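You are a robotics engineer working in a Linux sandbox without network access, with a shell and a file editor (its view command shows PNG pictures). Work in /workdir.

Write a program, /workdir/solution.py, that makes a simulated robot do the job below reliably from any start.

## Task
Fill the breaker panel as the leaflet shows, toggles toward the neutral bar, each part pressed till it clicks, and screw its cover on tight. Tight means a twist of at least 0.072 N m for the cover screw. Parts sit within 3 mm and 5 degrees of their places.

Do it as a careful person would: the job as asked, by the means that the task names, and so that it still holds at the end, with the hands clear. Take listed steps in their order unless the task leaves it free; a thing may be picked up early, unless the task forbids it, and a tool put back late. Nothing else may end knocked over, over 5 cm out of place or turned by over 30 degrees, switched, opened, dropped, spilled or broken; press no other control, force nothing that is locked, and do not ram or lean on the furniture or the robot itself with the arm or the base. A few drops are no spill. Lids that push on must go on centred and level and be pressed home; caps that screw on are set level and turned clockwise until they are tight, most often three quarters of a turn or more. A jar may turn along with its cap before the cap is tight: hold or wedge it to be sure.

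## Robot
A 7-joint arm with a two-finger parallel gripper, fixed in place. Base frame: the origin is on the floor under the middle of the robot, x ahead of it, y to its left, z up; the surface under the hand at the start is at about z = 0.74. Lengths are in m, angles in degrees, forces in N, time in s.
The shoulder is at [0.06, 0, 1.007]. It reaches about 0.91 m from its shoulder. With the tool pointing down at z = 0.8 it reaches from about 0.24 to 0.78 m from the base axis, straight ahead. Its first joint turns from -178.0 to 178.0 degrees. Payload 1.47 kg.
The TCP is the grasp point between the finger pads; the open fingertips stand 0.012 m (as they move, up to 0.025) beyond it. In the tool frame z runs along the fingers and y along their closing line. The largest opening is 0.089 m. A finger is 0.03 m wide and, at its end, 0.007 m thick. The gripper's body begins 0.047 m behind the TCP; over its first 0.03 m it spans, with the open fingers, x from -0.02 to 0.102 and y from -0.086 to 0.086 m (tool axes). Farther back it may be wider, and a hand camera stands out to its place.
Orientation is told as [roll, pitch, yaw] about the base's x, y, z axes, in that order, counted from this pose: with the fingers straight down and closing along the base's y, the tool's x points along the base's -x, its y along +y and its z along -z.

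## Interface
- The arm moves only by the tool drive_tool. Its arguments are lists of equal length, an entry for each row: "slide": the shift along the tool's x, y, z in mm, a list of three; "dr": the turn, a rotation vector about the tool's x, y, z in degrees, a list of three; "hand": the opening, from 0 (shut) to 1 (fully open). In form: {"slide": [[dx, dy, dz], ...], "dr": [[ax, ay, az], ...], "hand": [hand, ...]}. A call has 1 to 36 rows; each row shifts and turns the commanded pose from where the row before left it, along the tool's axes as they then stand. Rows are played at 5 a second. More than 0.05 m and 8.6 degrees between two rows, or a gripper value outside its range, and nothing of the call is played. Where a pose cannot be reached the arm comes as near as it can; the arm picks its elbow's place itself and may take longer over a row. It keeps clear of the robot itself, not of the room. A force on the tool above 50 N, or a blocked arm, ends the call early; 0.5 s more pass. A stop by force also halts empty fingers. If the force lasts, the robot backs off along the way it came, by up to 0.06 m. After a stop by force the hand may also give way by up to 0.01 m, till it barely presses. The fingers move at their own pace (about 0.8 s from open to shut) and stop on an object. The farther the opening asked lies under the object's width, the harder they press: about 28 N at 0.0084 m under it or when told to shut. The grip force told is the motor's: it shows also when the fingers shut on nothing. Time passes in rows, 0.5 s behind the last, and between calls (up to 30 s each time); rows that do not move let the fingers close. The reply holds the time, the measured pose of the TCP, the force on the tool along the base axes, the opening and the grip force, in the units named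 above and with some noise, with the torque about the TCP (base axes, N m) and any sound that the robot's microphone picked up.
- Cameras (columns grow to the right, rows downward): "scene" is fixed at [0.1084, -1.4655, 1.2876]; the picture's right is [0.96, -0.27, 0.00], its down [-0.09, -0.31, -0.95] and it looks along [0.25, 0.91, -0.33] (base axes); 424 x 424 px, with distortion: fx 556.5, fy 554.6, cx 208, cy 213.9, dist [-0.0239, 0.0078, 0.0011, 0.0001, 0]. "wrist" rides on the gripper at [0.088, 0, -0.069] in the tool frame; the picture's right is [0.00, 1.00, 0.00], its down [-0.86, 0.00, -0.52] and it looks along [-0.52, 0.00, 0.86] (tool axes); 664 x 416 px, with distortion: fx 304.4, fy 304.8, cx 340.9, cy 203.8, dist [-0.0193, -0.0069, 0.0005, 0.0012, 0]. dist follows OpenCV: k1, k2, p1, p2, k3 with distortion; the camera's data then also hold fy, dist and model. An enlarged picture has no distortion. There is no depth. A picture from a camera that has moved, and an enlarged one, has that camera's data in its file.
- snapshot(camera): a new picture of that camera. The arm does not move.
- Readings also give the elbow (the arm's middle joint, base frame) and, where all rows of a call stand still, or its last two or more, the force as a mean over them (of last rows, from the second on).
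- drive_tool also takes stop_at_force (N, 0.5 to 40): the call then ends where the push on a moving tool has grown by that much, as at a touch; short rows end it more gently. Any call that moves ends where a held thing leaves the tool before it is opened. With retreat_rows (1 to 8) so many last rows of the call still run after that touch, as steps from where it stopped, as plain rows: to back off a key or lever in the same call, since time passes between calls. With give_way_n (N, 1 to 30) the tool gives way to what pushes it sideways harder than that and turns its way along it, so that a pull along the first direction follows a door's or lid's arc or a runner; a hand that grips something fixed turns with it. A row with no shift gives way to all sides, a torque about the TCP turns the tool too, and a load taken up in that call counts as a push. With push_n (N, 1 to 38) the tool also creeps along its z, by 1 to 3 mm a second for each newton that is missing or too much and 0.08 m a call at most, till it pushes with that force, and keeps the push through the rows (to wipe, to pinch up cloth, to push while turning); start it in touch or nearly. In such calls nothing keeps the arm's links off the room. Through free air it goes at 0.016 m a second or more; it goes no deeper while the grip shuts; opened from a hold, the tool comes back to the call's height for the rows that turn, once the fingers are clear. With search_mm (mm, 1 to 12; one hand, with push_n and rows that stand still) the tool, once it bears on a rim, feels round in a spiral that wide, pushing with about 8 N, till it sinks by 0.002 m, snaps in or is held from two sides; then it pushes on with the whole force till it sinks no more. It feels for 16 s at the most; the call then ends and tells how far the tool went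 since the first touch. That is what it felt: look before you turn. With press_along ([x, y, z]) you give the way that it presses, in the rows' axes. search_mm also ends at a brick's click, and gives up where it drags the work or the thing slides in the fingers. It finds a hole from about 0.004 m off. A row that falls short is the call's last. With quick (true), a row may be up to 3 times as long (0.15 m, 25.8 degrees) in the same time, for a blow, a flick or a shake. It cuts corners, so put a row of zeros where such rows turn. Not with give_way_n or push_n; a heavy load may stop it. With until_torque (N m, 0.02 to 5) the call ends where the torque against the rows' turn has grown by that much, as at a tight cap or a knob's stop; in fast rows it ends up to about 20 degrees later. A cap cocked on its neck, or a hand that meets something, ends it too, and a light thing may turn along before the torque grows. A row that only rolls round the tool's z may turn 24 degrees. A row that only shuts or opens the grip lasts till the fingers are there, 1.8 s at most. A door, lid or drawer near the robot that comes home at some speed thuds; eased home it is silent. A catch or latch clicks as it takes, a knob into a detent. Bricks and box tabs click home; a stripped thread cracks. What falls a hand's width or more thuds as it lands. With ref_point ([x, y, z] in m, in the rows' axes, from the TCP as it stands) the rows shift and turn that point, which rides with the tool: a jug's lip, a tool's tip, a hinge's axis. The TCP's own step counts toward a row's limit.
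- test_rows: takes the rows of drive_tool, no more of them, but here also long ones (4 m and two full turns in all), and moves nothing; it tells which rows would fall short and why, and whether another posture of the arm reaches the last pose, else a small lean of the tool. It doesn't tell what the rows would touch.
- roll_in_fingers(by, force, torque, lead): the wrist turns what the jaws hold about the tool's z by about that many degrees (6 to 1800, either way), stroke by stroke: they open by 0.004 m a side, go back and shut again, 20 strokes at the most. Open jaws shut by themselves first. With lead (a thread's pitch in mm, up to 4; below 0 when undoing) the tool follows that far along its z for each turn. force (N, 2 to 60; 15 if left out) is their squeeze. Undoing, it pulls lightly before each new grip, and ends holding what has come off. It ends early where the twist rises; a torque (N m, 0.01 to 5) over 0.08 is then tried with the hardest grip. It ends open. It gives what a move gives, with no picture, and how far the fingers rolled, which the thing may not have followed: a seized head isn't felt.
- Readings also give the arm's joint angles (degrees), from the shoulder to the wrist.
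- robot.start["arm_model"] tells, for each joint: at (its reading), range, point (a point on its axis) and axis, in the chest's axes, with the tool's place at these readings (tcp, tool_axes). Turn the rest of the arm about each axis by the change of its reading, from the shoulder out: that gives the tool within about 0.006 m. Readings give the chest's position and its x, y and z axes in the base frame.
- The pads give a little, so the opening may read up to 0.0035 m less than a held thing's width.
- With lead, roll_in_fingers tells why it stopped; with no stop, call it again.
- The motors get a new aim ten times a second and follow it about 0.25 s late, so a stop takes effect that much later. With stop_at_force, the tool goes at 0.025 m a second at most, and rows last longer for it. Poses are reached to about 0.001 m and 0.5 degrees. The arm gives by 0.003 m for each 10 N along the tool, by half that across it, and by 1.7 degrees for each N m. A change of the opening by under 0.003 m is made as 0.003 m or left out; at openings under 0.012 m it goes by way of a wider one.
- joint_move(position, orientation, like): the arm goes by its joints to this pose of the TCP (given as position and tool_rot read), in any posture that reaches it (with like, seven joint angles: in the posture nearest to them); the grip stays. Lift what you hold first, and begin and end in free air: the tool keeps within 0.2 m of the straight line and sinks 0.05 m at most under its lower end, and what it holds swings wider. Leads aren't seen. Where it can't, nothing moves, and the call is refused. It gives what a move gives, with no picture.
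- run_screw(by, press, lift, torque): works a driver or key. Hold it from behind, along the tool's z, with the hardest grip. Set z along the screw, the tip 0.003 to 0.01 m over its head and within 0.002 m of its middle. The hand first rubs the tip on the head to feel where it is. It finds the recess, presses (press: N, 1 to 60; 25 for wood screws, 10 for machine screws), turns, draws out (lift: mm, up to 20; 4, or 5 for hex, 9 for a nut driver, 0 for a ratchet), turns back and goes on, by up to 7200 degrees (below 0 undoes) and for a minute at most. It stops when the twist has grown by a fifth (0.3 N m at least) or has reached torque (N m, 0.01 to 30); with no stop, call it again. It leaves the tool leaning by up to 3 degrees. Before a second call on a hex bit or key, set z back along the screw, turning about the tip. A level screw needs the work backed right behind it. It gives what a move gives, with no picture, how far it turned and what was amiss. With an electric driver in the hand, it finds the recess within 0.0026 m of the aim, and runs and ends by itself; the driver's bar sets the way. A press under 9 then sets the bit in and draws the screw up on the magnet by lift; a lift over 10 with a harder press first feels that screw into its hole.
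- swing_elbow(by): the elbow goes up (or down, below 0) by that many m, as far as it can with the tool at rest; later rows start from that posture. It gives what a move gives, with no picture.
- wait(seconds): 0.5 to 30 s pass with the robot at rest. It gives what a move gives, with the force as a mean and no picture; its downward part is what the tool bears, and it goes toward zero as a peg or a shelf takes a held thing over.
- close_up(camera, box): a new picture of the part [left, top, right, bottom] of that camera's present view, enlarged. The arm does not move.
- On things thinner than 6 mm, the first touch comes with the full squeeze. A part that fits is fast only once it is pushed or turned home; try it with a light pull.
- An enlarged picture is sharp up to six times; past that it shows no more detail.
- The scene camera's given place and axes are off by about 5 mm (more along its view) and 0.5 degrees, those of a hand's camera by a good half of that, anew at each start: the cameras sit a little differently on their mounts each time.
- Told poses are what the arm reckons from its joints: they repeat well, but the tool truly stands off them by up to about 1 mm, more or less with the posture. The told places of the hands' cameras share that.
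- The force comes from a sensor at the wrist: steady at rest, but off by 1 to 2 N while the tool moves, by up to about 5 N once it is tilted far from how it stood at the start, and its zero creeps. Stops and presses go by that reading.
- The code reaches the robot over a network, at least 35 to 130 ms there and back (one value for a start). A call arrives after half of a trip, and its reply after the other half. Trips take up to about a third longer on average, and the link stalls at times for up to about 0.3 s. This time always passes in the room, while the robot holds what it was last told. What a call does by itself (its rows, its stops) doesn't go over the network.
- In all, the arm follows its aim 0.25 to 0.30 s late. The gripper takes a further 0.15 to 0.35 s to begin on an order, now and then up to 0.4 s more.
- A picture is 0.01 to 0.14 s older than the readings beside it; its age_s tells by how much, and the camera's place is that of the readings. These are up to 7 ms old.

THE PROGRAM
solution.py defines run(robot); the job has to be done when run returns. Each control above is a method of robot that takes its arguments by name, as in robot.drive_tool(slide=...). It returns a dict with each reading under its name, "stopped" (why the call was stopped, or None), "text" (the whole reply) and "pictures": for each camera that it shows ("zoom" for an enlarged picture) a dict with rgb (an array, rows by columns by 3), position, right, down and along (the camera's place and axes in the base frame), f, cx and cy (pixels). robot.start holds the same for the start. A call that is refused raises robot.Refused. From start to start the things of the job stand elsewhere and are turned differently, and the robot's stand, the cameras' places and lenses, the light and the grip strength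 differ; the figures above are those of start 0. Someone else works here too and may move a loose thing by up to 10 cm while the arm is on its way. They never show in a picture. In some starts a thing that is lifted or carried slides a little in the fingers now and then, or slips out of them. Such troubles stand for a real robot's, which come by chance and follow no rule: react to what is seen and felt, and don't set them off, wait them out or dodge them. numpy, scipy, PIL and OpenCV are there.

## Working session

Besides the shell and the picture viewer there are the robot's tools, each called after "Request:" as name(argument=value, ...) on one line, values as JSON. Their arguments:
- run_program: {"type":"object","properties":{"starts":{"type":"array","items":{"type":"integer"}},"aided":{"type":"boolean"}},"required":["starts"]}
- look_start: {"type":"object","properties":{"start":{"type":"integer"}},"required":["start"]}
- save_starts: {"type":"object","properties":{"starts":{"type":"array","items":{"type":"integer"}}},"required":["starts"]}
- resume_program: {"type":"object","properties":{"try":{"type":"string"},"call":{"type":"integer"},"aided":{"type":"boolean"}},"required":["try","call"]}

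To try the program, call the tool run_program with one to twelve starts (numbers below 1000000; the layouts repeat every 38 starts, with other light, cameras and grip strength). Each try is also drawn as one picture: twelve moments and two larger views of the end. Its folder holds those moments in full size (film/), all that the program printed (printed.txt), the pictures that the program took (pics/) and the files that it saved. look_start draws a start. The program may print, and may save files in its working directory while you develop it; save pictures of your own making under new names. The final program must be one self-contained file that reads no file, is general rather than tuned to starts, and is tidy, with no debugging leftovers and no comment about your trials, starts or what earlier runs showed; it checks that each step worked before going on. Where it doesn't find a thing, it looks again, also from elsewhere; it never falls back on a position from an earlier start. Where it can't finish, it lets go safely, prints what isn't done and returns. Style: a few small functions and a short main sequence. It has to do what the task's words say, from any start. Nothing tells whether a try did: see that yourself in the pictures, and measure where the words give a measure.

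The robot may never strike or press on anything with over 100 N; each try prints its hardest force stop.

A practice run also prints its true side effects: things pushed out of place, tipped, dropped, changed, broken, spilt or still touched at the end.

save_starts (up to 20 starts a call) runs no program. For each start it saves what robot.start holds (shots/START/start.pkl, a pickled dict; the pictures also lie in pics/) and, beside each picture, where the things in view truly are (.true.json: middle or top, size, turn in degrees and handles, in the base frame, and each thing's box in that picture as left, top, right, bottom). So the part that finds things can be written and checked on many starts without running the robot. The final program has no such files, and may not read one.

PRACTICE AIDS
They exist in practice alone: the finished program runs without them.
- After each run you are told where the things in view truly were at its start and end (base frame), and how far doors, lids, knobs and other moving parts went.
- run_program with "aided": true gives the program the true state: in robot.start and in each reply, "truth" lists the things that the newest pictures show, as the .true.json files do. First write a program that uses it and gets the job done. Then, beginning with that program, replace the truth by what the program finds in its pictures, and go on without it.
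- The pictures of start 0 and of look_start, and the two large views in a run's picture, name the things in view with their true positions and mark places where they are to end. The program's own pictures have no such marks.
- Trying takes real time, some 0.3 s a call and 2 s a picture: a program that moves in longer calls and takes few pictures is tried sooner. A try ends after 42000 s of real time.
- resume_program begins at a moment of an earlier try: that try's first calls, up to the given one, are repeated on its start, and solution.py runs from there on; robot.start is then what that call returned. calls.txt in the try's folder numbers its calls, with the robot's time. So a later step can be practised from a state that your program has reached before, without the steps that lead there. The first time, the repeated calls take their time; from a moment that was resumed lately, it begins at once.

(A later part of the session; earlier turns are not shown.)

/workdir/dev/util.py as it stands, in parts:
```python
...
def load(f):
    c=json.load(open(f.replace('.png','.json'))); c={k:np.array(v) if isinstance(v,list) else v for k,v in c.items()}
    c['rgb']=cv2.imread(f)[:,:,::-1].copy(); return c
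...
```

```bash
cd /workdir; ls runs/034_start41 | grep -v '^v0' ; cat dev/tr.sh; grep -n "STEP tighten" runs/034_start41/log.txt; awk '/STEP tighten/{c++} c==1' runs/034_start41/log.txt | grep -n "torque" | cut -c1-260 | tail -12
```

```text
calls.txt
film
film.png
log.txt
pics
printed.txt
solution.py
v1026.png
v1028.png
views.pkl
#!/bin/sh
# tr.sh run [lines before]: the troubles of a run with the lines before them
for f in runs/$1*/log.txt; do echo "== $f"; grep -B${2:-3} -E "TROUBLE|left the tool|END" $f | grep -v CHECKP | sed -E 's/ M\[[^]]*\]//; s/stop_at_force/saf/' | cut -c1-${3:-170}; done
803:[764 1405.6] STEP tighten 109.0
934:[896 1693.3] STEP tighten -109.0
71:  835 1562.8 drive13 {'until_torque': 0.07} [289.1, 550.7, 820.0] [0.3, 0.4, -94.0] F[2.7, 3.4, -0.6] M[0.14, -0.04, 0.06] w8.8 
76:  840 1575.5 drive13 {'until_torque': 0.07} [289.1, 551.1, 820.5] [0.3, 0.4, -94.3] F[1.4, 3.1, -0.5] M[0.07, 0.04, 0.04] w8.8 
81:  845 1586.0 drive13 {'until_torque': 0.07} [289.4, 550.5, 820.2] [0.1, 0.3, -94.3] F[1.8, 3.3, -0.5] M[0.1, -0.03, 0.04] w8.8 
86:  850 1597.4 drive13 {'until_torque': 0.07} [289.5, 551.5, 820.1] [-0.1, 0.3, -94.2] F[1.8, 5.3, -0.4] M[0.21, -0.06, 0.04] w8.8 
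91:  855 1610.5 drive13 {'until_torque': 0.07} [289.3, 550.9, 819.9] [0.1, 0.4, -94.1] F[2.2, 2.9, -0.7] M[0.18, -0.04, 0.06] w8.8 
96:  860 1622.3 drive13 {'until_torque': 0.07} [289.4, 551.4, 820.2] [0.0, 0.5, -94.2] F[2.0, 5.5, -0.7] M[0.24, 0.0, 0.05] w8.8 
101:  865 1634.7 drive13 {'until_torque': 0.07} [289.2, 550.8, 820.1] [0.2, 0.1, -94.0] F[1.8, 3.4, -0.4] M[0.13, -0.08, 0.05] w8.8 
106:  870 1648.0 drive13 {'until_torque': 0.07} [289.4, 551.1, 820.2] [0.1, 0.4, -93.9] F[2.5, 3.2, -0.3] M[0.13, -0.02, 0.05] w8.8 
111:  875 1658.5 drive13 {'until_torque': 0.07} [289.4, 550.7, 820.2] [-0.1, 0.4, -94.2] F[1.2, 2.6, -0.7] M[0.16, -0.03, 0.05] w8.8 
116:  880 1670.0 drive13 {'until_torque': 0.07} [289.3, 551.2, 820.3] [0.1, 0.4, -94.0] F[0.5, 2.3, -0.7] M[0.12, -0.06, 0.04] w8.8 
121:  885 1678.6 drive13 {'until_torque': 0.07} [276.5, 540.9, 820.0] [0.3, -0.2, -8.2] F[0.4, 1.1, -0.4] M[0.07, 0.03, -0.02] w8.8 ['stopped in row 4: the torque grew by the amount asked; the c']
126:  890 1685.7 drive4 {'until_torque': 0.1} [285.8, 542.0, 820.0] [0.0, 0.0, -46.5] F[0.4, 0.3, -0.4] M[0.05, -0.05, -0.01] w8.8 ['stopped in row 3: the torque grew by the amount asked; the c']
```

```bash
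cd /workdir; cat runs/034_start41/printed.txt | tail -30; nproc; free -g
```

```text
Trouble: the fingers missed the blue part.
Trouble: the blue part is not where it was.
Trouble: the red part did not click.
Trouble: no clear way for the arm.
Trouble: no clear way for the arm.
Trouble: the screw does not go into its hole.
The panel is filled and closed.
2
               total        used        free      shared  buff/cache   available
Mem:               3           0           3           0           0           3
Swap:              0           0           0
```

```bash
cd /workdir; ls; ls start0/pics; python3 -c "
import json
d=json.load(open('start0/pics/000_scene.true.json')) if __import__('os').path.exists('start0/pics/000_scene.true.json') else json.load(open('shots/0/pics/000_scene.true.json'))
for t in (d if isinstance(d,list) else d.get('things',d)): print(t)
" | cut -c1-300
```

```text
__pycache__
build.sh
dev
pics
runs
shots
solution.py
src
start0
000_scene.json
000_scene.png
000_wrist.json
000_wrist.png
{'name': 'panel cover', 'centre': [0.521, 0.219, 0.75], 'size': [0.25, 0.19, 0.021], 'yaw': 71.0, 'tilt': 0, 'foot_top_z': [0.74, 0.761], 'box': [156, 187, 220, 211]}
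{'name': 'fifteen amp breaker', 'centre': [0.463, -0.371, 0.752], 'size': [0.025, 0.072, 0.072], 'yaw': 20.0, 'tilt': 90, 'foot_top_z': [0.74, 0.765], 'box': [213, 259, 247, 283]}
{'name': 'twenty amp breaker', 'centre': [0.658, -0.102, 0.752], 'size': [0.025, 0.072, 0.072], 'yaw': -25.0, 'tilt': 90, 'foot_top_z': [0.74, 0.765], 'box': [256, 216, 278, 235]}
{'name': 'thirty amp breaker', 'centre': [0.609, -0.637, 0.752], 'size': [0.025, 0.072, 0.072], 'yaw': -41.0, 'tilt': 90, 'foot_top_z': [0.74, 0.765], 'box': [322, 306, 364, 339]}
{'name': 'blank filler', 'centre': [0.411, -0.581, 0.752], 'size': [0.025, 0.072, 0.061], 'yaw': -123.0, 'tilt': 90, 'foot_top_z': [0.74, 0.765], 'box': [212, 306, 254, 335]}
{'name': 'twenty amp breaker', 'centre': [0.337, -0.219, 0.752], 'size': [0.025, 0.072, 0.072], 'yaw': 91.0, 'tilt': 90, 'foot_top_z': [0.74, 0.765], 'box': [143, 242, 175, 261]}
{'name': 'fifteen amp breaker', 'centre': [0.364, -0.097, 0.752], 'size': [0.025, 0.072, 0.072], 'yaw': 52.0, 'tilt': 90, 'foot_top_z': [0.74, 0.765], 'box': [148, 224, 177, 242]}
{'name': 'twenty amp breaker', 'centre': [0.664, -0.237, 0.752], 'size': [0.025, 0.072, 0.072], 'yaw': -109.0, 'tilt': 90, 'foot_top_z': [0.74, 0.765], 'box': [272, 235, 302, 252]}
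{'name': 'neutral bar', 'centre': [0.702, 0.13, 0.746], 'size': [0.1, 0.012, 0.016], 'yaw': -94.0, 'tilt': 90, 'foot_top_z': [0.74, 0.752], 'box': [244, 195, 259, 208]}
{'name': 'cover screw', 'centre': [0.344, -0.341, 0.743], 'size': [0.009, 0.009, 0.018], 'yaw': 116.0, 'tilt': 80, 'foot_top_z': [0.736, 0.751]}
```

View /workdir/runs/034_start41/film.png

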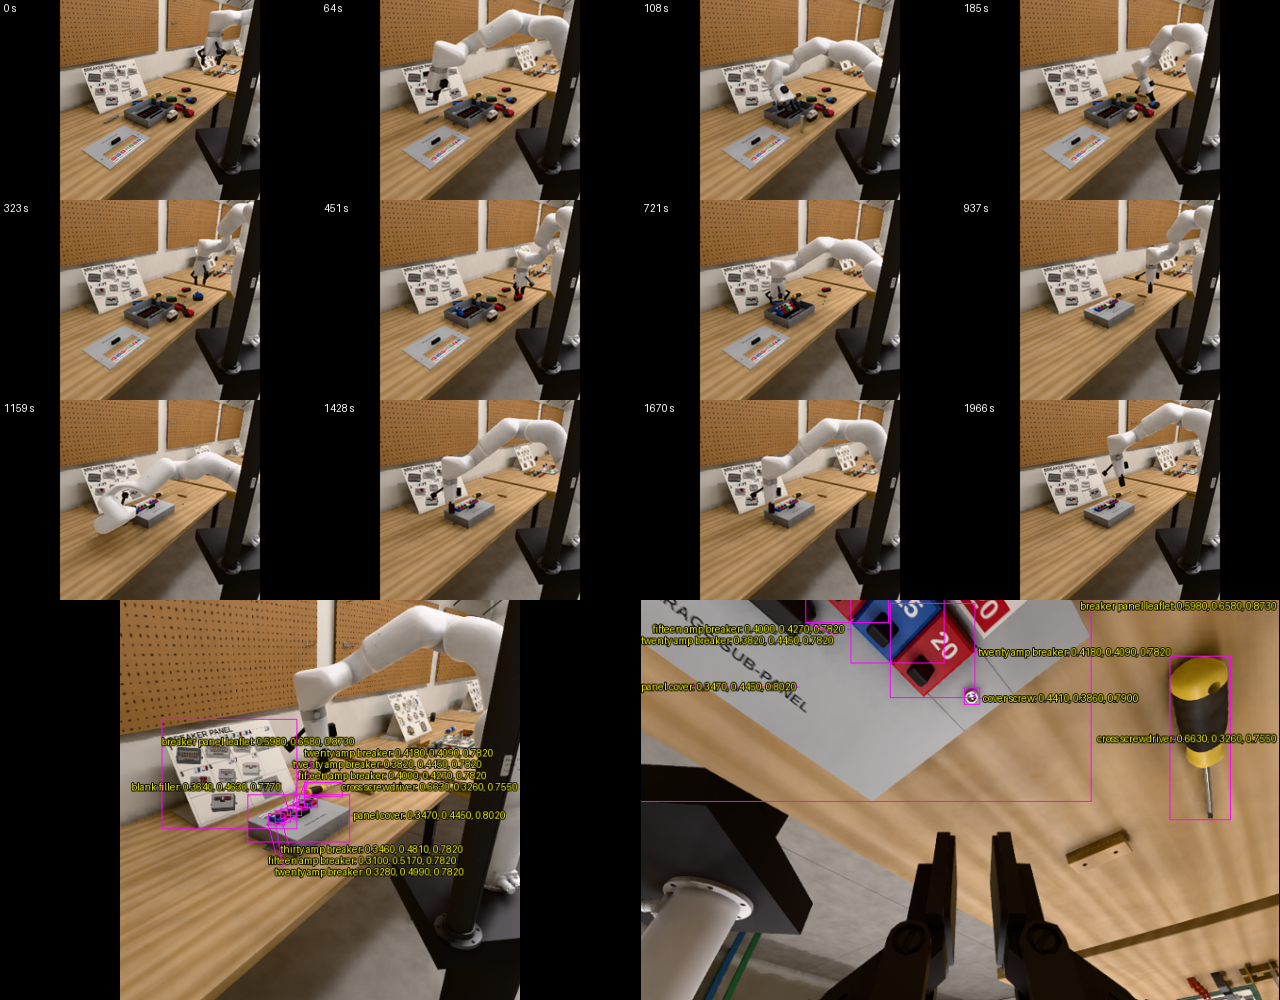

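```bash
cd /workdir; tail -5 runs/034_start41/calls.txt | cut -c1-300; grep -rl "grip_force" runs/*/*.txt | head; ls dev; python3 - <<'E'
import pickle
d=pickle.load(open('shots/3/start.pkl','rb'))
print(d.keys()); print(d['text'][:1500])
E
```

```text
1025 1960.9 s joint_move
1026 1961.1 s close_up
1027 1963.7 s joint_move
1028 1963.9 s close_up
1029 1966.4 s drive_tool
runs/004_start4/printed.txt
runs/005_start9/printed.txt
runs/006_start0/printed.txt
arm1.py
base0.py
calib.pkl
debug.py
exp0.py
exp1.py
full.py
kin0.py
lib.py
look0.py
m1.py
m2.py
m3.py
m4.py
m5.py
m6.py
m7.py
m8.py
meas1.py
meas2.py
mont.py
panels.pkl
scenes.pkl
show.py
sub.py
survey.py
t_box.py
t_chg.py
t_dims.py
t_hand.py
t_panel.py
t_plan.py
t_scr.py
t_screw.py
t_sp.py
t_spot.py
t_stray.py
t_way.py
tr.sh
util.py
x.py
dict_keys(['stopped', 'text', 'clock', 'position', 'tool_rot', 'force', 'moment', 'grip_width', 'grip_force', 'joint angles', 'elbow', 'chest position', 'chest axes', 'pictures', 'arm_model'])
clock: 0.0
position: [0.247, 0.3133, 1.0622]
tool_rot: [0.0, 0.0, 0.0]
force: [0.0, 0.0, 0.0]
moment: [0.0, 0.0, 0.0]
grip_width: 0.0887
grip_force: 0.1
joint angles: [59.3, -22.2, -0.1, 123.2, 0.0, 79.0, -120.8]
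elbow: [0.028, -0.0528, 1.2978]
chest position: [-0.0, 0.0001, 1.0069]
chest axes: [[1.0, -0.0002, 0.0], [0.0002, 1.0, 0.0], [0.0, 0.0, 1.0]]
```

```bash
cd /workdir; cat > solution.py <<'E'
def run(robot):
    z=[[0,0,0]]*8
    r=robot.drive_tool(slide=z,dr=z,hand=[0]*8)
    r=robot.wait(seconds=1)
    print('GF',r['grip_force'],r['grip_width'])
E
```

```text
(no output)
```

Request:
run_program(starts=[38,39,40,41,42,43,44,45,46,47,48,49])

```text
start 38: the program ran to its end; ended at 5 s after 2 calls; force stops 0; side effects: none; picture: runs/038_start38/film.png
truly, at the start (base frame, m): panel cover middle [0.521, 0.219, 0.75], turned 71.0 degrees; fifteen amp breaker middle [0.463, -0.371, 0.752], turned 20.0 degrees; twenty amp breaker middle [0.658, -0.102, 0.752], turned -25.0 degrees; thirty amp breaker middle [0.609, -0.637, 0.752], turned -41.0 degrees; blank filler middle [0.411, -0.581, 0.752], turned -123.0 degrees; twenty amp breaker middle [0.337, -0.219, 0.752], turned 91.0 degrees; fifteen amp breaker middle [0.364, -0.097, 0.752], turned 52.0 degrees; twenty amp breaker middle [0.664, -0.237, 0.752], turned -109.0 degrees; neutral bar middle [0.702, 0.13, 0.746], turned -94.0 degrees
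truly, at the end (base frame, m): panel cover middle [0.521, 0.219, 0.75], turned 71.0 degrees; fifteen amp breaker middle [0.463, -0.371, 0.752], turned 20.0 degrees; twenty amp breaker middle [0.658, -0.102, 0.752], turned -25.0 degrees; thirty amp breaker middle [0.609, -0.637, 0.752], turned -41.0 degrees; blank filler middle [0.411, -0.581, 0.752], turned -123.0 degrees; twenty amp breaker middle [0.337, -0.219, 0.752], turned 91.0 degrees; fifteen amp breaker middle [0.364, -0.097, 0.752], turned 52.0 degrees; twenty amp breaker middle [0.664, -0.237, 0.752], turned -109.0 degrees; neutral bar middle [0.702, 0.13, 0.746], turned -94.0 degrees
GF 21.8 0.0

start 39: the program ran to its end; ended at 5 s after 2 calls; force stops 0; side effects: none; picture: runs/038_start39/film.png
truly, at the start (base frame, m): panel cover middle [0.2, 0.489, 0.75], turned -12.0 degrees; fifteen amp breaker middle [0.86, 0.024, 0.752], turned -24.0 degrees; twenty amp breaker middle [0.673, 0.122, 0.752], turned 129.0 degrees; thirty amp breaker middle [0.554, 0.055, 0.752], turned 17.0 degrees; blank filler middle [0.759, -0.076, 0.752], turned 90.0 degrees; twenty amp breaker middle [0.732, -0.13, 0.752], turned -110.0 degrees; fifteen amp breaker middle [0.422, 0.141, 0.752], turned 152.0 degrees; twenty amp breaker middle [0.742, 0.303, 0.752], turned 89.0 degrees; neutral bar middle [0.4, 0.666, 0.746], turned -92.0 degrees; cover screw middle [0.571, 0.145, 0.744], turned -149.0 degrees
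truly, at the end (base frame, m): panel cover middle [0.2, 0.489, 0.75], turned -12.0 degrees; fifteen amp breaker middle [0.86, 0.024, 0.752], turned -24.0 degrees; twenty amp breaker middle [0.673, 0.122, 0.752], turned 129.0 degrees; thirty amp breaker middle [0.554, 0.055, 0.752], turned 17.0 degrees; blank filler middle [0.759, -0.076, 0.752], turned 90.0 degrees; twenty amp breaker middle [0.732, -0.13, 0.752], turned -110.0 degrees; fifteen amp breaker middle [0.422, 0.141, 0.752], turned 152.0 degrees; twenty amp breaker middle [0.742, 0.303, 0.752], turned 89.0 degrees; neutral bar middle [0.4, 0.666, 0.746], turned -92.0 degrees; cover screw middle [0.571, 0.145, 0.744], turned -149.0 degrees
GF 22.9 0.0

start 40: the program ran to its end; ended at 5 s after 2 calls; force stops 0; side effects: none; picture: runs/038_start40/film.png
truly, at the start (base frame, m): panel cover middle [0.745, 0.141, 0.75], turned -50.0 degrees; fifteen amp breaker middle [0.365, -0.279, 0.752], turned 67.0 degrees; twenty amp breaker middle [0.666, -0.282, 0.752], turned 42.0 degrees; thirty amp breaker middle [0.241, -0.302, 0.752], turned -50.0 degrees; blank filler middle [0.458, -0.201, 0.77], turned 46.0 degrees; twenty amp breaker middle [0.169, -0.393, 0.752], turned -6.0 degrees; fifteen amp breaker middle [0.287, -0.185, 0.752], turned 10.0 degrees; twenty amp breaker middle [0.386, -0.098, 0.752], turned 84.0 degrees; neutral bar middle [0.825, -0.078, 0.746], turned -63.0 degrees; cover screw middle [0.333, -0.362, 0.743], turned -30.0 degrees; cover screw middle [0.461, -0.372, 0.744], turned -117.0 degrees
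truly, at the end (base frame, m): panel cover middle [0.745, 0.141, 0.75], turned -50.0 degrees; fifteen amp breaker middle [0.365, -0.279, 0.752], turned 67.0 degrees; twenty amp breaker middle [0.666, -0.282, 0.752], turned 42.0 degrees; thirty amp breaker middle [0.241, -0.302, 0.752], turned -50.0 degrees; blank filler middle [0.458, -0.201, 0.77], turned 46.0 degrees; twenty amp breaker middle [0.169, -0.393, 0.752], turned -6.0 degrees; fifteen amp breaker middle [0.287, -0.185, 0.752], turned 10.0 degrees; twenty amp breaker middle [0.386, -0.098, 0.752], turned 84.0 degrees; neutral bar middle [0.825, -0.078, 0.746], turned -63.0 degrees; cover screw middle [0.333, -0.362, 0.743], turned -30.0 degrees; cover screw middle [0.461, -0.372, 0.744], turned -117.0 degrees
GF 22.7 0.0

start 41: the program ran to its end; ended at 5 s after 2 calls; force stops 0; side effects: none; picture: runs/038_start41/film.png
truly, at the start (base frame, m): panel cover middle [0.084, 0.614, 0.75], turned 137.0 degrees; fifteen amp breaker middle [0.488, 0.514, 0.752], turned 9.0 degrees; twenty amp breaker middle [0.403, 0.256, 0.752], turned -61.0 degrees; thirty amp breaker middle [0.554, 0.277, 0.752], turned -174.0 degrees; blank filler middle [0.268, 0.324, 0.77], turned 42.0 degrees; twenty amp breaker middle [0.737, 0.12, 0.752], turned -153.0 degrees; fifteen amp breaker middle [0.516, 0.14, 0.752], turned -121.0 degrees; twenty amp breaker middle [0.322, 0.209, 0.752], turned 89.0 degrees; neutral bar middle [0.312, 0.673, 0.746], turned -41.0 degrees; cover screw middle [0.529, 0.178, 0.743], turned 45.0 degrees; cover screw middle [0.473, 0.208, 0.743], turned -79.0 degrees
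truly, at the end (base frame, m): panel cover middle [0.084, 0.614, 0.75], turned 137.0 degrees; fifteen amp breaker middle [0.488, 0.514, 0.752], turned 9.0 degrees; twenty amp breaker middle [0.403, 0.256, 0.752], turned -61.0 degrees; thirty amp breaker middle [0.554, 0.277, 0.752], turned -174.0 degrees; blank filler middle [0.268, 0.324, 0.77], turned 42.0 degrees; twenty amp breaker middle [0.737, 0.12, 0.752], turned -153.0 degrees; fifteen amp breaker middle [0.516, 0.14, 0.752], turned -121.0 degrees; twenty amp breaker middle [0.322, 0.209, 0.752], turned 89.0 degrees; neutral bar middle [0.312, 0.673, 0.746], turned -41.0 degrees; cover screw middle [0.529, 0.178, 0.743], turned 45.0 degrees; cover screw middle [0.473, 0.208, 0.743], turned -79.0 degrees
GF 23.4 0.0

start 42: the program ran to its end; ended at 5 s after 2 calls; force stops 0; side effects: none; picture: runs/038_start42/film.png
truly, at the start (base frame, m): panel cover middle [0.448, 0.37, 0.75], turned 30.0 degrees; fifteen amp breaker middle [0.413, -0.287, 0.752], turned -85.0 degrees; twenty amp breaker middle [0.29, -0.027, 0.752], turned -16.0 degrees; thirty amp breaker middle [0.294, -0.152, 0.752], turned -11.0 degrees; blank filler middle [0.508, -0.543, 0.752], turned 108.0 degrees; twenty amp breaker middle [0.296, -0.435, 0.752], turned -75.0 degrees; fifteen amp breaker middle [0.63, -0.523, 0.752], turned -77.0 degrees; twenty amp breaker middle [0.61, -0.168, 0.752], turned 14.0 degrees; neutral bar middle [0.586, 0.107, 0.746], turned 112.0 degrees; cover screw middle [0.27, -0.262, 0.743], turned 159.0 degrees; cover screw middle [0.528, -0.189, 0.747], turned -66.0 degrees; cross screwdriver middle [0.615, -0.336, 0.755], turned -86.0 degrees
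truly, at the end (base frame, m): panel cover middle [0.448, 0.37, 0.75], turned 30.0 degrees; fifteen amp breaker middle [0.413, -0.287, 0.752], turned -85.0 degrees; twenty amp breaker middle [0.29, -0.027, 0.752], turned -16.0 degrees; thirty amp breaker middle [0.294, -0.152, 0.752], turned -11.0 degrees; blank filler middle [0.508, -0.543, 0.752], turned 108.0 degrees; twenty amp breaker middle [0.296, -0.435, 0.752], turned -75.0 degrees; fifteen amp breaker middle [0.63, -0.523, 0.752], turned -77.0 degrees; twenty amp breaker middle [0.61, -0.168, 0.752], turned 14.0 degrees; neutral bar middle [0.586, 0.107, 0.746], turned 112.0 degrees; cover screw middle [0.27, -0.262, 0.743], turned 159.0 degrees; cover screw middle [0.528, -0.189, 0.747], turned -66.0 degrees; cross screwdriver middle [0.615, -0.336, 0.755], turned -86.0 degrees
GF 23.1 0.0

start 43: the program ran to its end; ended at 5 s after 2 calls; force stops 0; side effects: none; picture: runs/038_start43/film.png
truly, at the start (base frame, m): panel cover middle [0.162, 0.515, 0.75], turned -29.0 degrees; fifteen amp breaker middle [0.549, 0.451, 0.752], turned 97.0 degrees; twenty amp breaker middle [0.393, 0.112, 0.752], turned 62.0 degrees; thirty amp breaker middle [0.686, -0.014, 0.752], turned -44.0 degrees; blank filler middle [0.806, 0.069, 0.752], turned -48.0 degrees; twenty amp breaker middle [0.603, -0.074, 0.752], turned 117.0 degrees; fifteen amp breaker middle [0.552, 0.091, 0.752], turned 99.0 degrees; twenty amp breaker middle [0.305, 0.185, 0.752], turned -175.0 degrees; neutral bar middle [0.326, 0.644, 0.746], turned -75.0 degrees; cover screw middle [0.469, 0.17, 0.743], turned 134.0 degrees; cover screw middle [0.633, 0.229, 0.744], turned 144.0 degrees; cross screwdriver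 middle [0.681, 0.258, 0.755], turned -47.0 degrees
truly, at the end (base frame, m): panel cover middle [0.162, 0.515, 0.75], turned -29.0 degrees; fifteen amp breaker middle [0.549, 0.451, 0.752], turned 97.0 degrees; twenty amp breaker middle [0.393, 0.112, 0.752], turned 62.0 degrees; thirty amp breaker middle [0.686, -0.014, 0.752], turned -44.0 degrees; blank filler middle [0.806, 0.069, 0.752], turned -48.0 degrees; twenty amp breaker middle [0.603, -0.074, 0.752], turned 117.0 degrees; fifteen amp breaker middle [0.552, 0.091, 0.752], turned 99.0 degrees; twenty amp breaker middle [0.305, 0.185, 0.752], turned -175.0 degrees; neutral bar middle [0.326, 0.644, 0.746], turned -75.0 degrees; cover screw middle [0.469, 0.17, 0.743], turned 134.0 degrees; cover screw middle [0.633, 0.229, 0.744], turned 144.0 degrees; cross screwdriver middle [0.681, 0.258, 0.755], turned -47.0 degrees
GF 22.5 0.0

start 44: the program ran to its end; ended at 5 s after 2 calls; force stops 0; side effects: none; picture: runs/038_start44/film.png
truly, at the start (base frame, m): panel cover middle [0.439, 0.248, 0.75], turned 138.0 degrees; fifteen amp breaker middle [0.375, -0.416, 0.752], turned -5.0 degrees; twenty amp breaker middle [0.446, -0.307, 0.752], turned 154.0 degrees; thirty amp breaker middle [0.372, -0.112, 0.776], turned 165.0 degrees; blank filler middle [0.547, -0.42, 0.752], turned 32.0 degrees; twenty amp breaker middle [0.326, -0.276, 0.752], turned -173.0 degrees; fifteen amp breaker middle [0.407, -0.555, 0.752], turned -77.0 degrees; twenty amp breaker middle [0.599, -0.589, 0.752], turned 16.0 degrees; neutral bar middle [0.663, 0.274, 0.746], turned -136.0 degrees; cover screw middle [0.555, -0.292, 0.743], turned -171.0 degrees; cover screw middle [0.662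, -0.254, 0.743], turned 114.0 degrees
truly, at the end (base frame, m): panel cover middle [0.439, 0.248, 0.75], turned 138.0 degrees; fifteen amp breaker middle [0.375, -0.416, 0.752], turned -5.0 degrees; twenty amp breaker middle [0.446, -0.307, 0.752], turned 154.0 degrees; thirty amp breaker middle [0.372, -0.112, 0.776], turned 165.0 degrees; blank filler middle [0.547, -0.42, 0.752], turned 32.0 degrees; twenty amp breaker middle [0.326, -0.276, 0.752], turned -173.0 degrees; fifteen amp breaker middle [0.407, -0.555, 0.752], turned -77.0 degrees; twenty amp breaker middle [0.599, -0.589, 0.752], turned 16.0 degrees; neutral bar middle [0.663, 0.274, 0.746], turned -136.0 degrees; cover screw middle [0.555, -0.292, 0.743], turned -171.0 degrees; cover screw middle [0.662, -0.254, 0.743], turned 114.0 degrees
GF 22.8 0.0

start 45: the program ran to its end; ended at 5 s after 2 calls; force stops 0; side effects: none; picture: runs/038_start45/film.png
truly, at the start (base frame, m): panel cover middle [0.135, 0.647, 0.75], turned 169.0 degrees; fifteen amp breaker middle [0.824, 0.152, 0.752], turned -114.0 degrees; twenty amp breaker middle [0.243, 0.31, 0.752], turned -161.0 degrees; thirty amp breaker middle [0.467, 0.209, 0.752], turned -151.0 degrees; blank filler middle [0.707, 0.003, 0.752], turned 59.0 degrees; twenty amp breaker middle [0.536, 0.14, 0.752], turned 137.0 degrees; fifteen amp breaker middle [0.505, 0.017, 0.752], turned 15.0 degrees; twenty amp breaker middle [0.412, 0.105, 0.752], turned 114.0 degrees; neutral bar middle [0.424, 0.602, 0.746], turned -22.0 degrees; cover screw middle [0.674, 0.097, 0.743], turned -124.0 degrees; cover screw middle [0.526, 0.301, 0.743], turned -28.0 degrees
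truly, at the end (base frame, m): panel cover middle [0.135, 0.647, 0.75], turned 169.0 degrees; fifteen amp breaker middle [0.824, 0.152, 0.752], turned -114.0 degrees; twenty amp breaker middle [0.243, 0.31, 0.752], turned -161.0 degrees; thirty amp breaker middle [0.467, 0.209, 0.752], turned -151.0 degrees; blank filler middle [0.707, 0.003, 0.752], turned 59.0 degrees; twenty amp breaker middle [0.536, 0.14, 0.752], turned 137.0 degrees; fifteen amp breaker middle [0.505, 0.017, 0.752], turned 15.0 degrees; twenty amp breaker middle [0.412, 0.105, 0.752], turned 114.0 degrees; neutral bar middle [0.424, 0.602, 0.746], turned -22.0 degrees; cover screw middle [0.674, 0.097, 0.743], turned -124.0 degrees
GF 20.5 0.0

start 46: the program ran to its end; ended at 5 s after 2 calls; force stops 0; side effects: none; picture: runs/038_start46/film.png
truly, at the start (base frame, m): panel cover middle [0.659, 0.361, 0.75], turned -82.0 degrees; fifteen amp breaker middle [0.675, -0.058, 0.752], turned -27.0 degrees; twenty amp breaker middle [0.322, -0.317, 0.752], turned 14.0 degrees; thirty amp breaker middle [0.381, -0.473, 0.752], turned 62.0 degrees; blank filler middle [0.379, -0.16, 0.752], turned -158.0 degrees; twenty amp breaker middle [0.483, -0.324, 0.752], turned -13.0 degrees; fifteen amp breaker middle [0.332, -0.064, 0.752], turned 2.0 degrees; twenty amp breaker middle [0.356, 0.048, 0.776], turned -153.0 degrees; neutral bar middle [0.592, 0.169, 0.746], turned 154.0 degrees; cover screw middle [0.462, -0.186, 0.743], turned -84.0 degrees; cover screw middle [0.493, -0.034, 0.748], turned -26.0 degrees; breaker panel leaflet middle [0.835, -0.052, 0.873], turned -91.0 degrees; cross screwdriver middle [0.672, -0.338, 0.755], turned -88.0 degrees
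truly, at the end (base frame, m): panel cover middle [0.659, 0.361, 0.75], turned -82.0 degrees; fifteen amp breaker middle [0.675, -0.058, 0.752], turned -27.0 degrees; twenty amp breaker middle [0.322, -0.317, 0.752], turned 14.0 degrees; thirty amp breaker middle [0.381, -0.473, 0.752], turned 62.0 degrees; blank filler middle [0.379, -0.16, 0.752], turned -158.0 degrees; twenty amp breaker middle [0.483, -0.324, 0.752], turned -13.0 degrees; fifteen amp breaker middle [0.332, -0.064, 0.752], turned 2.0 degrees; twenty amp breaker middle [0.356, 0.048, 0.776], turned -153.0 degrees; neutral bar middle [0.592, 0.169, 0.746], turned 154.0 degrees; cover screw middle [0.462, -0.186, 0.743], turned -84.0 degrees; cover screw middle [0.493, -0.034, 0.748], turned -26.0 degrees; breaker panel leaflet middle [0.835, -0.052, 0.873], turned -91.0 degrees; cross screwdriver middle [0.672, -0.338, 0.755], turned -88.0 degrees
GF 20.1 0.0

start 47: the program ran to its end; ended at 5 s after 2 calls; force stops 0; side effects: none; picture: runs/038_start47/film.png
truly, at the start (base frame, m): panel cover middle [0.453, 0.23, 0.75], turned -179.0 degrees; fifteen amp breaker middle [0.624, -0.488, 0.752], turned 89.0 degrees; twenty amp breaker middle [0.347, 0.041, 0.752], turned 47.0 degrees; thirty amp breaker middle [0.401, -0.44, 0.752], turned 23.0 degrees; blank filler middle [0.493, -0.224, 0.77], turned -93.0 degrees; twenty amp breaker middle [0.334, -0.432, 0.752], turned 103.0 degrees; fifteen amp breaker middle [0.33, -0.081, 0.752], turned 108.0 degrees; twenty amp breaker middle [0.671, -0.021, 0.752], turned -144.0 degrees; neutral bar middle [0.656, 0.196, 0.746], turned -163.0 degrees; cover screw middle [0.659, -0.231, 0.744], turned -164.0 degrees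; cover screw middle [0.352, -0.196, 0.743], turned -169.0 degrees
truly, at the end (base frame, m): panel cover middle [0.453, 0.23, 0.75], turned -179.0 degrees; fifteen amp breaker middle [0.624, -0.488, 0.752], turned 89.0 degrees; twenty amp breaker middle [0.347, 0.041, 0.752], turned 47.0 degrees; thirty amp breaker middle [0.401, -0.44, 0.752], turned 23.0 degrees; blank filler middle [0.493, -0.224, 0.77], turned -93.0 degrees; twenty amp breaker middle [0.334, -0.432, 0.752], turned 103.0 degrees; fifteen amp breaker middle [0.33, -0.081, 0.752], turned 108.0 degrees; twenty amp breaker middle [0.671, -0.021, 0.752], turned -144.0 degrees; neutral bar middle [0.656, 0.196, 0.746], turned -163.0 degrees; cover screw middle [0.659, -0.231, 0.744], turned -164.0 degrees; cover screw middle [0.352, -0.196, 0.743], turned -169.0 degrees
GF 22.2 0.0

start 48: the program ran to its end; ended at 5 s after 2 calls; force stops 0; side effects: none; picture: runs/038_start48/film.png
truly, at the start (base frame, m): panel cover middle [0.517, 0.369, 0.75], turned -96.0 degrees; fifteen amp breaker middle [0.289, 0.042, 0.752], turned 108.0 degrees; twenty amp breaker middle [0.455, -0.187, 0.752], turned 57.0 degrees; thirty amp breaker middle [0.385, -0.448, 0.752], turned 100.0 degrees; blank filler middle [0.374, -0.296, 0.752], turned -58.0 degrees; twenty amp breaker middle [0.265, -0.262, 0.752], turned -70.0 degrees; fifteen amp breaker middle [0.478, -0.291, 0.752], turned -13.0 degrees; twenty amp breaker middle [0.271, -0.102, 0.752], turned 157.0 degrees; neutral bar middle [0.616, 0.162, 0.746], turned 55.0 degrees; cover screw middle [0.59, -0.361, 0.743], turned 151.0 degrees; cover screw middle [0.346, -0.383, 0.743], turned 73.0 degrees; cross screwdriver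 middle [0.617, -0.219, 0.755], turned -88.0 degrees; breaker panel leaflet middle [0.781, -0.032, 0.873], turned -95.0 degrees
truly, at the end (base frame, m): panel cover middle [0.517, 0.369, 0.75], turned -96.0 degrees; fifteen amp breaker middle [0.289, 0.042, 0.752], turned 108.0 degrees; twenty amp breaker middle [0.455, -0.187, 0.752], turned 57.0 degrees; thirty amp breaker middle [0.385, -0.448, 0.752], turned 100.0 degrees; blank filler middle [0.374, -0.296, 0.752], turned -58.0 degrees; twenty amp breaker middle [0.265, -0.262, 0.752], turned -70.0 degrees; fifteen amp breaker middle [0.478, -0.291, 0.752], turned -13.0 degrees; twenty amp breaker middle [0.271, -0.102, 0.752], turned 157.0 degrees; neutral bar middle [0.616, 0.162, 0.746], turned 55.0 degrees; cover screw middle [0.59, -0.361, 0.743], turned 151.0 degrees; cover screw middle [0.346, -0.383, 0.743], turned 73.0 degrees; cross screwdriver middle [0.617, -0.219, 0.755], turned -88.0 degrees; breaker panel leaflet middle [0.781, -0.032, 0.873], turned -95.0 degrees
GF 22.8 0.0

start 49: the program ran to its end; ended at 5 s after 2 calls; force stops 0; side effects: none; picture: runs/038_start49/film.png
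truly, at the start (base frame, m): panel cover middle [0.458, 0.433, 0.75], turned 109.0 degrees; fifteen amp breaker middle [0.432, -0.271, 0.752], turned 16.0 degrees; twenty amp breaker middle [0.57, -0.486, 0.752], turned 151.0 degrees; thirty amp breaker middle [0.449, -0.497, 0.752], turned 148.0 degrees; blank filler middle [0.362, -0.118, 0.752], turned 47.0 degrees; twenty amp breaker middle [0.319, -0.287, 0.752], turned 103.0 degrees; fifteen amp breaker middle [0.366, 0.129, 0.752], turned -116.0 degrees; twenty amp breaker middle [0.658, 0.005, 0.752], turned -170.0 degrees; neutral bar middle [0.632, 0.23, 0.746], turned -139.0 degrees; cover screw middle [0.297, -0.016, 0.743], turned 175.0 degrees; cover screw middle [0.594, -0.315, 0.743], turned 4.0 degrees
truly, at the end (base frame, m): panel cover middle [0.458, 0.433, 0.75], turned 109.0 degrees; fifteen amp breaker middle [0.432, -0.271, 0.752], turned 16.0 degrees; twenty amp breaker middle [0.57, -0.486, 0.752], turned 151.0 degrees; thirty amp breaker middle [0.449, -0.497, 0.752], turned 148.0 degrees; blank filler middle [0.362, -0.118, 0.752], turned 47.0 degrees; twenty amp breaker middle [0.319, -0.287, 0.752], turned 103.0 degrees; fifteen amp breaker middle [0.366, 0.129, 0.752], turned -116.0 degrees; twenty amp breaker middle [0.658, 0.005, 0.752], turned -170.0 degrees; neutral bar middle [0.632, 0.23, 0.746], turned -139.0 degrees; cover screw middle [0.297, -0.016, 0.743], turned 175.0 degrees; cover screw middle [0.594, -0.315, 0.743], turned 4.0 degrees
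GF 22.3 0.0
```

```bash
cd /workdir; grep -h -i -E "twist|N m" runs/0[012]*/printed.txt | cut -c1-330 | sort | uniq -c | sort -rn | head -30; cat dev/m7.py | head -60; cat dev/m5.py | head -60
```

```text
      1 roll t 215.9 [535.5, 79.7, 820.6] [0.7, 0.4, 66.1] F [-0.1, 0.06, 0.01] M [-0.03, 0.0, 0.0] w 0.0149 0.1 the twist at the wrist rose to the torque asked for ['fingers rolled: 21.0', 'strokes: 2', 'stopped: the twist at the wrist rose to the torque asked for']
      1 roll 0.10 13.1 t 240.4 [535.6, 79.4, 820.5] [0.6, 0.5, 58.3] F [-0.05, 0.16, 0.08] M [-0.02, -0.01, 0.0] w 0.0143 0.0 the twist at the wrist rose to the torque asked for ['fingers rolled: 10.0', 'strokes: 2', 'stopped: the twist at the wrist rose to the torque asked for']
      1 roll 0.10 11.8 t 253.2 [535.5, 79.3, 820.6] [0.6, 0.4, 60.0] F [-0.13, 0.06, -0.05] M [-0.02, 0.0, 0.0] w 0.0149 0.2 the twist at the wrist rose to the torque asked for ['fingers rolled: 2.0', 'strokes: 2', 'stopped: the twist at the wrist rose to the torque asked for']
      1 roll 0.07 11.9 t 227.5 [535.7, 79.5, 820.6] [0.7, 0.4, 63.2] F [-0.41, 0.25, 0.08] M [-0.04, -0.02, 0.0] w 0.0149 0.0 the twist at the wrist rose to the torque asked for ['fingers rolled: 2.0', 'strokes: 2', 'stopped: the twist at the wrist rose to the torque asked for']
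def run(robot):
    global R
    st=robot.start
    print({k:st[k] for k in ('position','tool_rot','joint angles','elbow')}, 'arm_model' in st)
    import pickle
    full=pickle.load(open('/workdir/shots/0/start.pkl','rb')) if 'arm_model' not in st else st
    print(full['arm_model']['range'])
    R=robot=Rec(robot); st['arm_model']=full['arm_model']
    arm=Arm(robot); arm.opening=0
    K=arm.kinematics
    print('points',K.forward(arm.joints)[1].round().tolist())
    g=K.posture(arm.pose); print('planned',None if g is None else np.degrees(g).round())
    arm.move(shift(z=90)@arm.pose); print(np.degrees(arm.joints).round())
    goal=np.array([arm.joints[0],-0.3,0,1.5,0,1.8,0.]) if g is None else K.posture(arm.pose)
    first=arm.joints
    for j in np.linspace(first,goal,7)[1:]:
        ok=arm.jump(j); print(ok,np.degrees(j).round(),np.degrees(arm.joints).round(),arm.pose[:3,3].round())
_stroke=stroke
def stroke(arm,centre,aside,swing,torque):
    r=_stroke(arm,centre,aside,swing,torque); log('stroke',aside,torque,bool(r)); return r
def probe(b,centre,aside,t,step):
    arm=b.arm; arc=lambda a,n:[spun(centre,x)@shift(aside) for x in np.linspace(heading(arm.aim[:3,0]@centre[:3,:3]*[1,-1,1]),a,n+1)[1:]]
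    arm.drive(arc(15,5)); arm.grip(0); g=R.last['grip_force']; m0=arm.moment[2]
    s=arm.drive(arc(-15,int(30/step)),until_torque=t); a=heading(arm.pose[:3,0]@centre[:3,:3]*[1,-1,1]); m1=arm.moment[2]; arm.grip(15)
    log('probe',step,t,'stop' if s else '-',round(a),'g',g,m0,m1,arm.moment[2]); return s
def run(robot):
    global R; R=robot=Rec(robot)
    b=Bench(robot); find_panel(b); survey(b); arm=b.arm
    try:
        persist(b,fit_cover); y=-POST
        persist(b,set_screw,y)
        centre,out=straddle(b,y)
        for step in (7.5,2):
            for t in (.02,.03,.04,.05):
                for k in range(2): probe(b,centre,3*out,t,step)
        arm.move(centre@shift(11*out))
        n=0
        for k in range(30):
            n=n+1 if stroke(arm,centre,11*out,49,.07) else 0
            if n==2: break
        arm.move(centre@shift(11*out)); arm.move(centre@shift(3*out))
        for t in (.07,.08,.09,.1,.11,.12,.13):
            for step in (7.5,2,7.5,2): probe(b,centre,3*out,t,step)
        arm.move(centre)
        for t in (.08,.1,.12,.15):
            r=robot.roll_in_fingers(by=20,force=60,torque=t,lead=0.8); arm.read(r); arm.aim=arm.pose; log('ROLL',t,r['text'].split('\n')[-3:]); arm.opening=15; arm.move(centre)
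        arm.move(backed_off(arm.aim),10); log('HEAD',head_height(b,y))
    except Trouble as e: print(e); log('END',e)
```

```bash
cd /workdir; for f in $(grep -l "probe" runs/*/log.txt); do echo $f; grep -E "probe|ROLL|HEAD" $f | sed -E 's/^\[[^]]*\] probe //' | awk '{printf "%s|", $1" "$2" "$3" "$4" g"$6} END{print ""}' | cut -c1-1300; done
```

```text
runs/032_start18/log.txt
7.5 0.02 - -15 g28.0|7.5 0.02 stop -1 g28.2|7.5 0.03 - -15 g28.1|7.5 0.03 stop -7 g28.0|7.5 0.04 - -15 g27.5|7.5 0.04 - -15 g28.5|7.5 0.05 - -15 g28.3|7.5 0.05 - -15 g27.9|2 0.02 - -15 g27.5|2 0.02 - -15 g27.6|2 0.03 - -15 g27.6|2 0.03 - -15 g27.6|2 0.04 - -15 g28.4|2 0.04 - -15 g28.3|2 0.05 - -15 g28.0|2 0.05 - -15 g27.8|7.5 0.07 stop 6 g28.0|2 0.07 stop 12 g28.2|7.5 0.07 stop 13 g27.7|2 0.07 stop 14 g27.8|7.5 0.08 stop 13 g27.6|2 0.08 stop 14 g28.0|7.5 0.08 stop 14 g27.5|2 0.08 stop 15 g27.0|7.5 0.09 stop 14 g28.1|2 0.09 - -15 g27.8|7.5 0.09 - -15 g28.0|2 0.09 stop 14 g28.3|7.5 0.1 stop 11 g27.5|2 0.1 stop 10 g27.7|7.5 0.1 stop 10 g28.0|2 0.1 - -15 g28.2|7.5 0.11 stop 11 g28.1|2 0.11 - -15 g28.1|7.5 0.11 - -15 g27.8|2 0.11 - -15 g28.4|7.5 0.12 - -15 g28.0|2 0.12 - -15 g28.3|7.5 0.12 - -15 g27.7|2 0.12 - -15 g28.0|7.5 0.13 - -15 g28.1|2 0.13 - -15 g27.6|7.5 0.13 - -15 g28.0|2 0.13 - -15 g27.8|[539 894.0] ROLL 0.08 gaxes:|[541 901.4] ROLL 0.1 gaxes:|[543 908.7] ROLL 0.12 gaxes:|[545 916.0] ROLL 0.15 gaxes:|[551 923.1] HEAD 0.8 g|
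runs/032_start47/log.txt
7.5 0.02 - -15 g27.6|7.5 0.02 - -15 g28.1|7.5 0.03 - -15 g28.2|7.5 0.03 - -15 g27.9|7.5 0.04 - -15 g27.8|7.5 0.04 - -15 g27.6|7.5 0.05 - -15 g27.8|7.5 0.05 - -15 g28.1|2 0.02 - -15 g28.1|2 0.02 - -15 g27.4|2 0.03 - -15 g27.7|2 0.03 - -15 g27.7|2 0.04 - -15 g27.6|2 0.04 - -15 g27.7|2 0.05 - -15 g28.1|2 0.05 - -15 g27.7|7.5 0.07 stop 14 g27.8|2 0.07 stop 14 g27.6|7.5 0.07 stop 14 g28.2|2 0.07 stop 14 g27.7|7.5 0.08 stop 14 g27.9|2 0.08 stop 14 g27.7|7.5 0.08 stop 12 g27.8|2 0.08 stop 14 g28.0|7.5 0.09 stop 14 g27.8|2 0.09 stop 12 g27.8|7.5 0.09 stop 13 g27.8|2 0.09 stop 14 g27.9|7.5 0.1 - -15 g28.2|2 0.1 - -15 g28.1|7.5 0.1 stop 13 g27.7|2 0.1 stop 13 g28.4|7.5 0.11 - -15 g28.1|2 0.11 - -15 g27.6|7.5 0.11 - -15 g27.9|2 0.11 - -15 g28.0|7.5 0.12 - -14 g27.6|2 0.12 - -15 g27.6|7.5 0.12 - -15 g28.7|2 0.12 - -15 g27.9|7.5 0.13 - -15 g28.1|2 0.13 - -15 g27.8|7.5 0.13 - -15 g28.2|2 0.13 - -15 g28.0|[359 665.3] ROLL 0.08 gso|[361 673.1] ROLL 0.1 gso|[363 680.4] ROLL 0.12 gso|[365 688.1] ROLL 0.15 gso|[371 695.6] HEAD 1.06 g|
runs/032_start55/log.txt
7.5 0.02 stop 2 g28.2|7.5 0.02 - -15 g27.6|7.5 0.03 - -15 g28.0|7.5 0.03 - -15 g27.7|7.5 0.04 - -15 g27.8|7.5 0.04 - -15 g27.8|7.5 0.05 - -15 g28.0|7.5 0.05 - -15 g27.6|2 0.02 - -15 g28.2|2 0.02 - -15 g28.2|2 0.03 - -15 g27.7|2 0.03 - -15 g27.5|2 0.04 - -15 g28.0|2 0.04 - -15 g27.6|2 0.05 - -15 g27.8|2 0.05 - -14 g28.0|7.5 0.07 stop 6 g28.3|2 0.07 stop 5 g27.8|7.5 0.07 stop 6 g27.7|2 0.07 stop 5 g27.6|7.5 0.08 stop 4 g28.0|2 0.08 stop 4 g28.0|7.5 0.08 stop 4 g28.1|2 0.08 stop 3 g28.3|7.5 0.09 - -15 g27.9|2 0.09 stop 0 g28.1|7.5 0.09 stop 3 g28.3|2 0.09 stop 0 g27.9|7.5 0.1 - -14 g27.7|2 0.1 - -15 g27.8|7.5 0.1 stop -2 g27.8|2 0.1 stop -6 g28.4|7.5 0.11 - -14 g27.9|2 0.11 - -15 g27.8|7.5 0.11 - -14 g28.3|2 0.11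 - -15 g27.6|7.5 0.12 - -15 g27.8|2 0.12 - -14 g27.9|7.5 0.12 - -15 g27.6|2 0.12 - -14 g27.9|7.5 0.13 - -14 g27.7|2 0.13 - -14 g27.8|7.5 0.13 - -15 g27.5|2 0.13 - -15 g28.0|[370 678.1] ROLL 0.08 gaxes:|[372 685.4] ROLL 0.1 gaxes:|[374 692.4] ROLL 0.12 gaxes:|[376 699.3] ROLL 0.15 gaxes:|[382 706.5] HEAD 0.38 g|
runs/032_start56/log.txt
7.5 0.02 stop -10 g28.2|7.5 0.02 - -15 g27.7|7.5 0.03 - -15 g28.3|7.5 0.03 - -15 g27.7|7.5 0.04 - -15 g27.4|7.5 0.04 - -15 g28.0|7.5 0.05 - -15 g28.2|7.5 0.05 - -15 g27.7|2 0.02 - -15 g28.3|2 0.02 - -15 g27.9|2 0.03 - -15 g27.5|2 0.03 - -15 g27.8|2 0.04 - -15 g28.2|2 0.04 - -15 g27.9|2 0.05 - -15 g27.9|2 0.05 - -15 g28.0|7.5 0.07 stop 9 g27.6|2 0.07 stop 2 g27.9|7.5 0.07 stop 4 g27.7|2 0.07 stop 4 g27.5|7.5 0.08 stop 2 g27.9|2 0.08 stop 3 g27.9|7.5 0.08 stop 4 g27.8|2 0.08 stop 4 g27.8|7.5 0.09 stop 3 g28.2|2 0.09 stop 1 g28.3|7.5 0.09 stop 1 g28.0|2 0.09 stop 3 g27.6|7.5 0.1 - -15 g27.8|2 0.1 - -15 g27.7|7.5 0.1 - -15 g28.0|2 0.1 stop -5 g27.7|7.5 0.11 - -15 g27.8|2 0.11 - -15 g28.2|7.5 0.11 - -15 g27.6|2 0.11 stop -4 g28.4|7.5 0.12 - -15 g27.5|2 0.12 - -15 g27.5|7.5 0.12 - -15 g28.2|2 0.12 - -15 g28.2|7.5 0.13 - -15 g27.7|2 0.13 - -15 g27.5|7.5 0.13 - -15 g27.8|2 0.13 - -15 g28.1|[354 704.6] ROLL 0.08 gaxes:|[356 719.4] ROLL 0.1 grolled:|[358 725.9] ROLL 0.12 gaxes:|[360 733.0] ROLL 0.15 gaxes:|[366 740.7] HEAD -0.39 g|
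runs/032_start85/log.txt
7.5 0.02 - -15 g27.7|7.5 0.02 - -15 g28.1|7.5 0.03 - -15 g27.7|7.5 0.03 - -15 g27.7|7.5 0.04 - -15 g27.7|7.5 0.04 - -15 g27.8|7.5 0.05 - -15 g28.4|7.5 0.05 - -15 g27.7|2 0.02 - -15 g28.3|2 0.02 - -15 g28.1|2 0.03 - -15 g27.7|2 0.03 - -15 g27.3|2 0.04 - -15 g28.0|2 0.04 - -15 g27.9|2 0.05 - -15 g28.0|2 0.05 - -15 g28.0|7.5 0.07 stop 9 g27.7|2 0.07 stop 13 g27.5|7.5 0.07 - -15 g28.1|2 0.07 stop 10 g27.9|7.5 0.08 stop 10 g27.8|2 0.08 stop 5 g28.0|7.5 0.08 stop 9 g27.7|2 0.08 - -15 g27.8|7.5 0.09 stop 3 g27.3|2 0.09 - -15 g27.6|7.5 0.09 - -15 g27.8|2 0.09 stop 2 g28.5|7.5 0.1 stop 1 g27.9|2 0.1 stop 3 g27.8|7.5 0.1 - -15 g27.9|2 0.1 - -15 g27.6|7.5 0.11 - -15 g27.8|2 0.11 - -15 g28.0|7.5 0.11 - -15 g27.5|2 0.11 - -15 g28.3|7.5 0.12 - -15 g28.1|2 0.12 - -15 g27.4|7.5 0.12 - -15 g28.1|2 0.12 - -15 g27.9|7.5 0.13 - -15 g28.1|2 0.13 - -15 g27.5|7.5 0.13 - -15 g28.2|2 0.13 - -15 g27.7|[363 678.4] ROLL 0.08 gso|[365 685.4] ROLL 0.1 gso|[367 692.7] ROLL 0.12 gso|[369 699.7] ROLL 0.15 gso|[375 707.0] HEAD 0.44 g|
```

```bash
cd /workdir; grep -l "pop" runs/*/log.txt; for f in $(grep -l "pop" runs/*/log.txt); do echo $f; grep -B4 -A4 "pop" $f | sed -E 's/ M\[[^]]*\]//; s/stop_at_force/saf/; s/ J\[[^]]*\]//' | cut -c1-170 | head -40; done; grep -oh "heard[^']*" runs/*/log.txt | sort | uniq -c
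```

```text
runs/030_start9/log.txt
runs/034_start41/log.txt
runs/030_start9/log.txt
[482 845.6] fit line_up panel q 0.51 [-0.1, 0.4, 0.0, 0.0, 0.0, -0.0]
  483 849.1 drive11 {'saf': 4} [534.7, -153.0, 831.9] [0.5, 79.5, -89.6] F[-0.6, 0.3, 0.2] w8.9 
[484 849.1] fit check_load screw q 0.98 [6.6, -0.0, -5.4, 0.0, 1.8, -0.0]
[484 849.1] fit line_up panel q 0.84 [0.2, -0.7, 0.0, 0.0, 0.0, 0.0]
  485 850.9 drive2  [536.1, -150.5, 826.7] [1.3, 77.9, -88.8] F[-1.6, -1.2, 12.4] w8.9 ['heard: pop']
  486 852.2 drive13 {'saf': 2.5} [536.0, -150.1, 825.8] [1.4, 78.0, -88.7] F[-0.3, -0.5, 0.2] w8.9 ['stopped in row 3: the force on the tool changed by as much as was ask
  487 853.0 drive1  [535.2, -150.9, 821.3] [-0.5, 77.4, -90.5] F[-0.1, -1.4, 1.4] w8.9 ['heard: snap']
  488 854.0 drive2  [535.5, -150.9, 821.2] [-0.7, 77.3, -90.7] F[-1.0, -2.3, 0.9] w8.9 
  489 855.2 drive14 {'saf': 2.5} [535.8, -150.9, 821.2] [-0.5, 77.4, -90.5] F[-0.4, -1.2, 0.7] w8.9 ['stopped in row 3: the force on the tool changed by as much as was as
runs/034_start41/log.txt
  202 431.8 drive3  [333.2, 493.1, 828.1] [0.3, 0.5, 134.7] F[-1.4, -0.5, -2.8] w38.1 
[203 431.8] fit check_load red q 0.73 [-0.2, -0.0, 0.0, 0.0, -0.5, 0.0]
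[203 431.8] fit line_up panel q 0.93 [-0.2, 1.6, 0.0, 0.0, 0.0, 0.0]
  204 434.7 drive3  [333.4, 495.7, 822.3] [0.0, 0.9, 134.9] F[1.5, -2.4, -2.3] w38.1 
  205 435.6 drive1  [332.9, 496.5, 822.0] [-0.1, 1.0, 134.9] F[-0.5, -3.6, 4.2] w38.1 ['heard: pop']
  206 436.4 drive1  [332.9, 496.2, 821.8] [-0.3, 0.8, 134.9] F[-2.7, -6.3, 10.5] w38.1 
  207 437.5 drive2  [333.5, 496.5, 830.8] [-0.1, 0.9, 134.9] F[1.9, -1.1, -1.6] w38.1 ['heard: snap']
[207 437.5] press_home TROUBLE the red part did not click
  208 440.5 drive8  [333.6, 496.3, 905.4] [0.0, 0.8, 134.8] F[-0.5, 0.3, -1.7] w38.1 
      2 heard: pop
    158 heard: snap
     13 heard: thud
```

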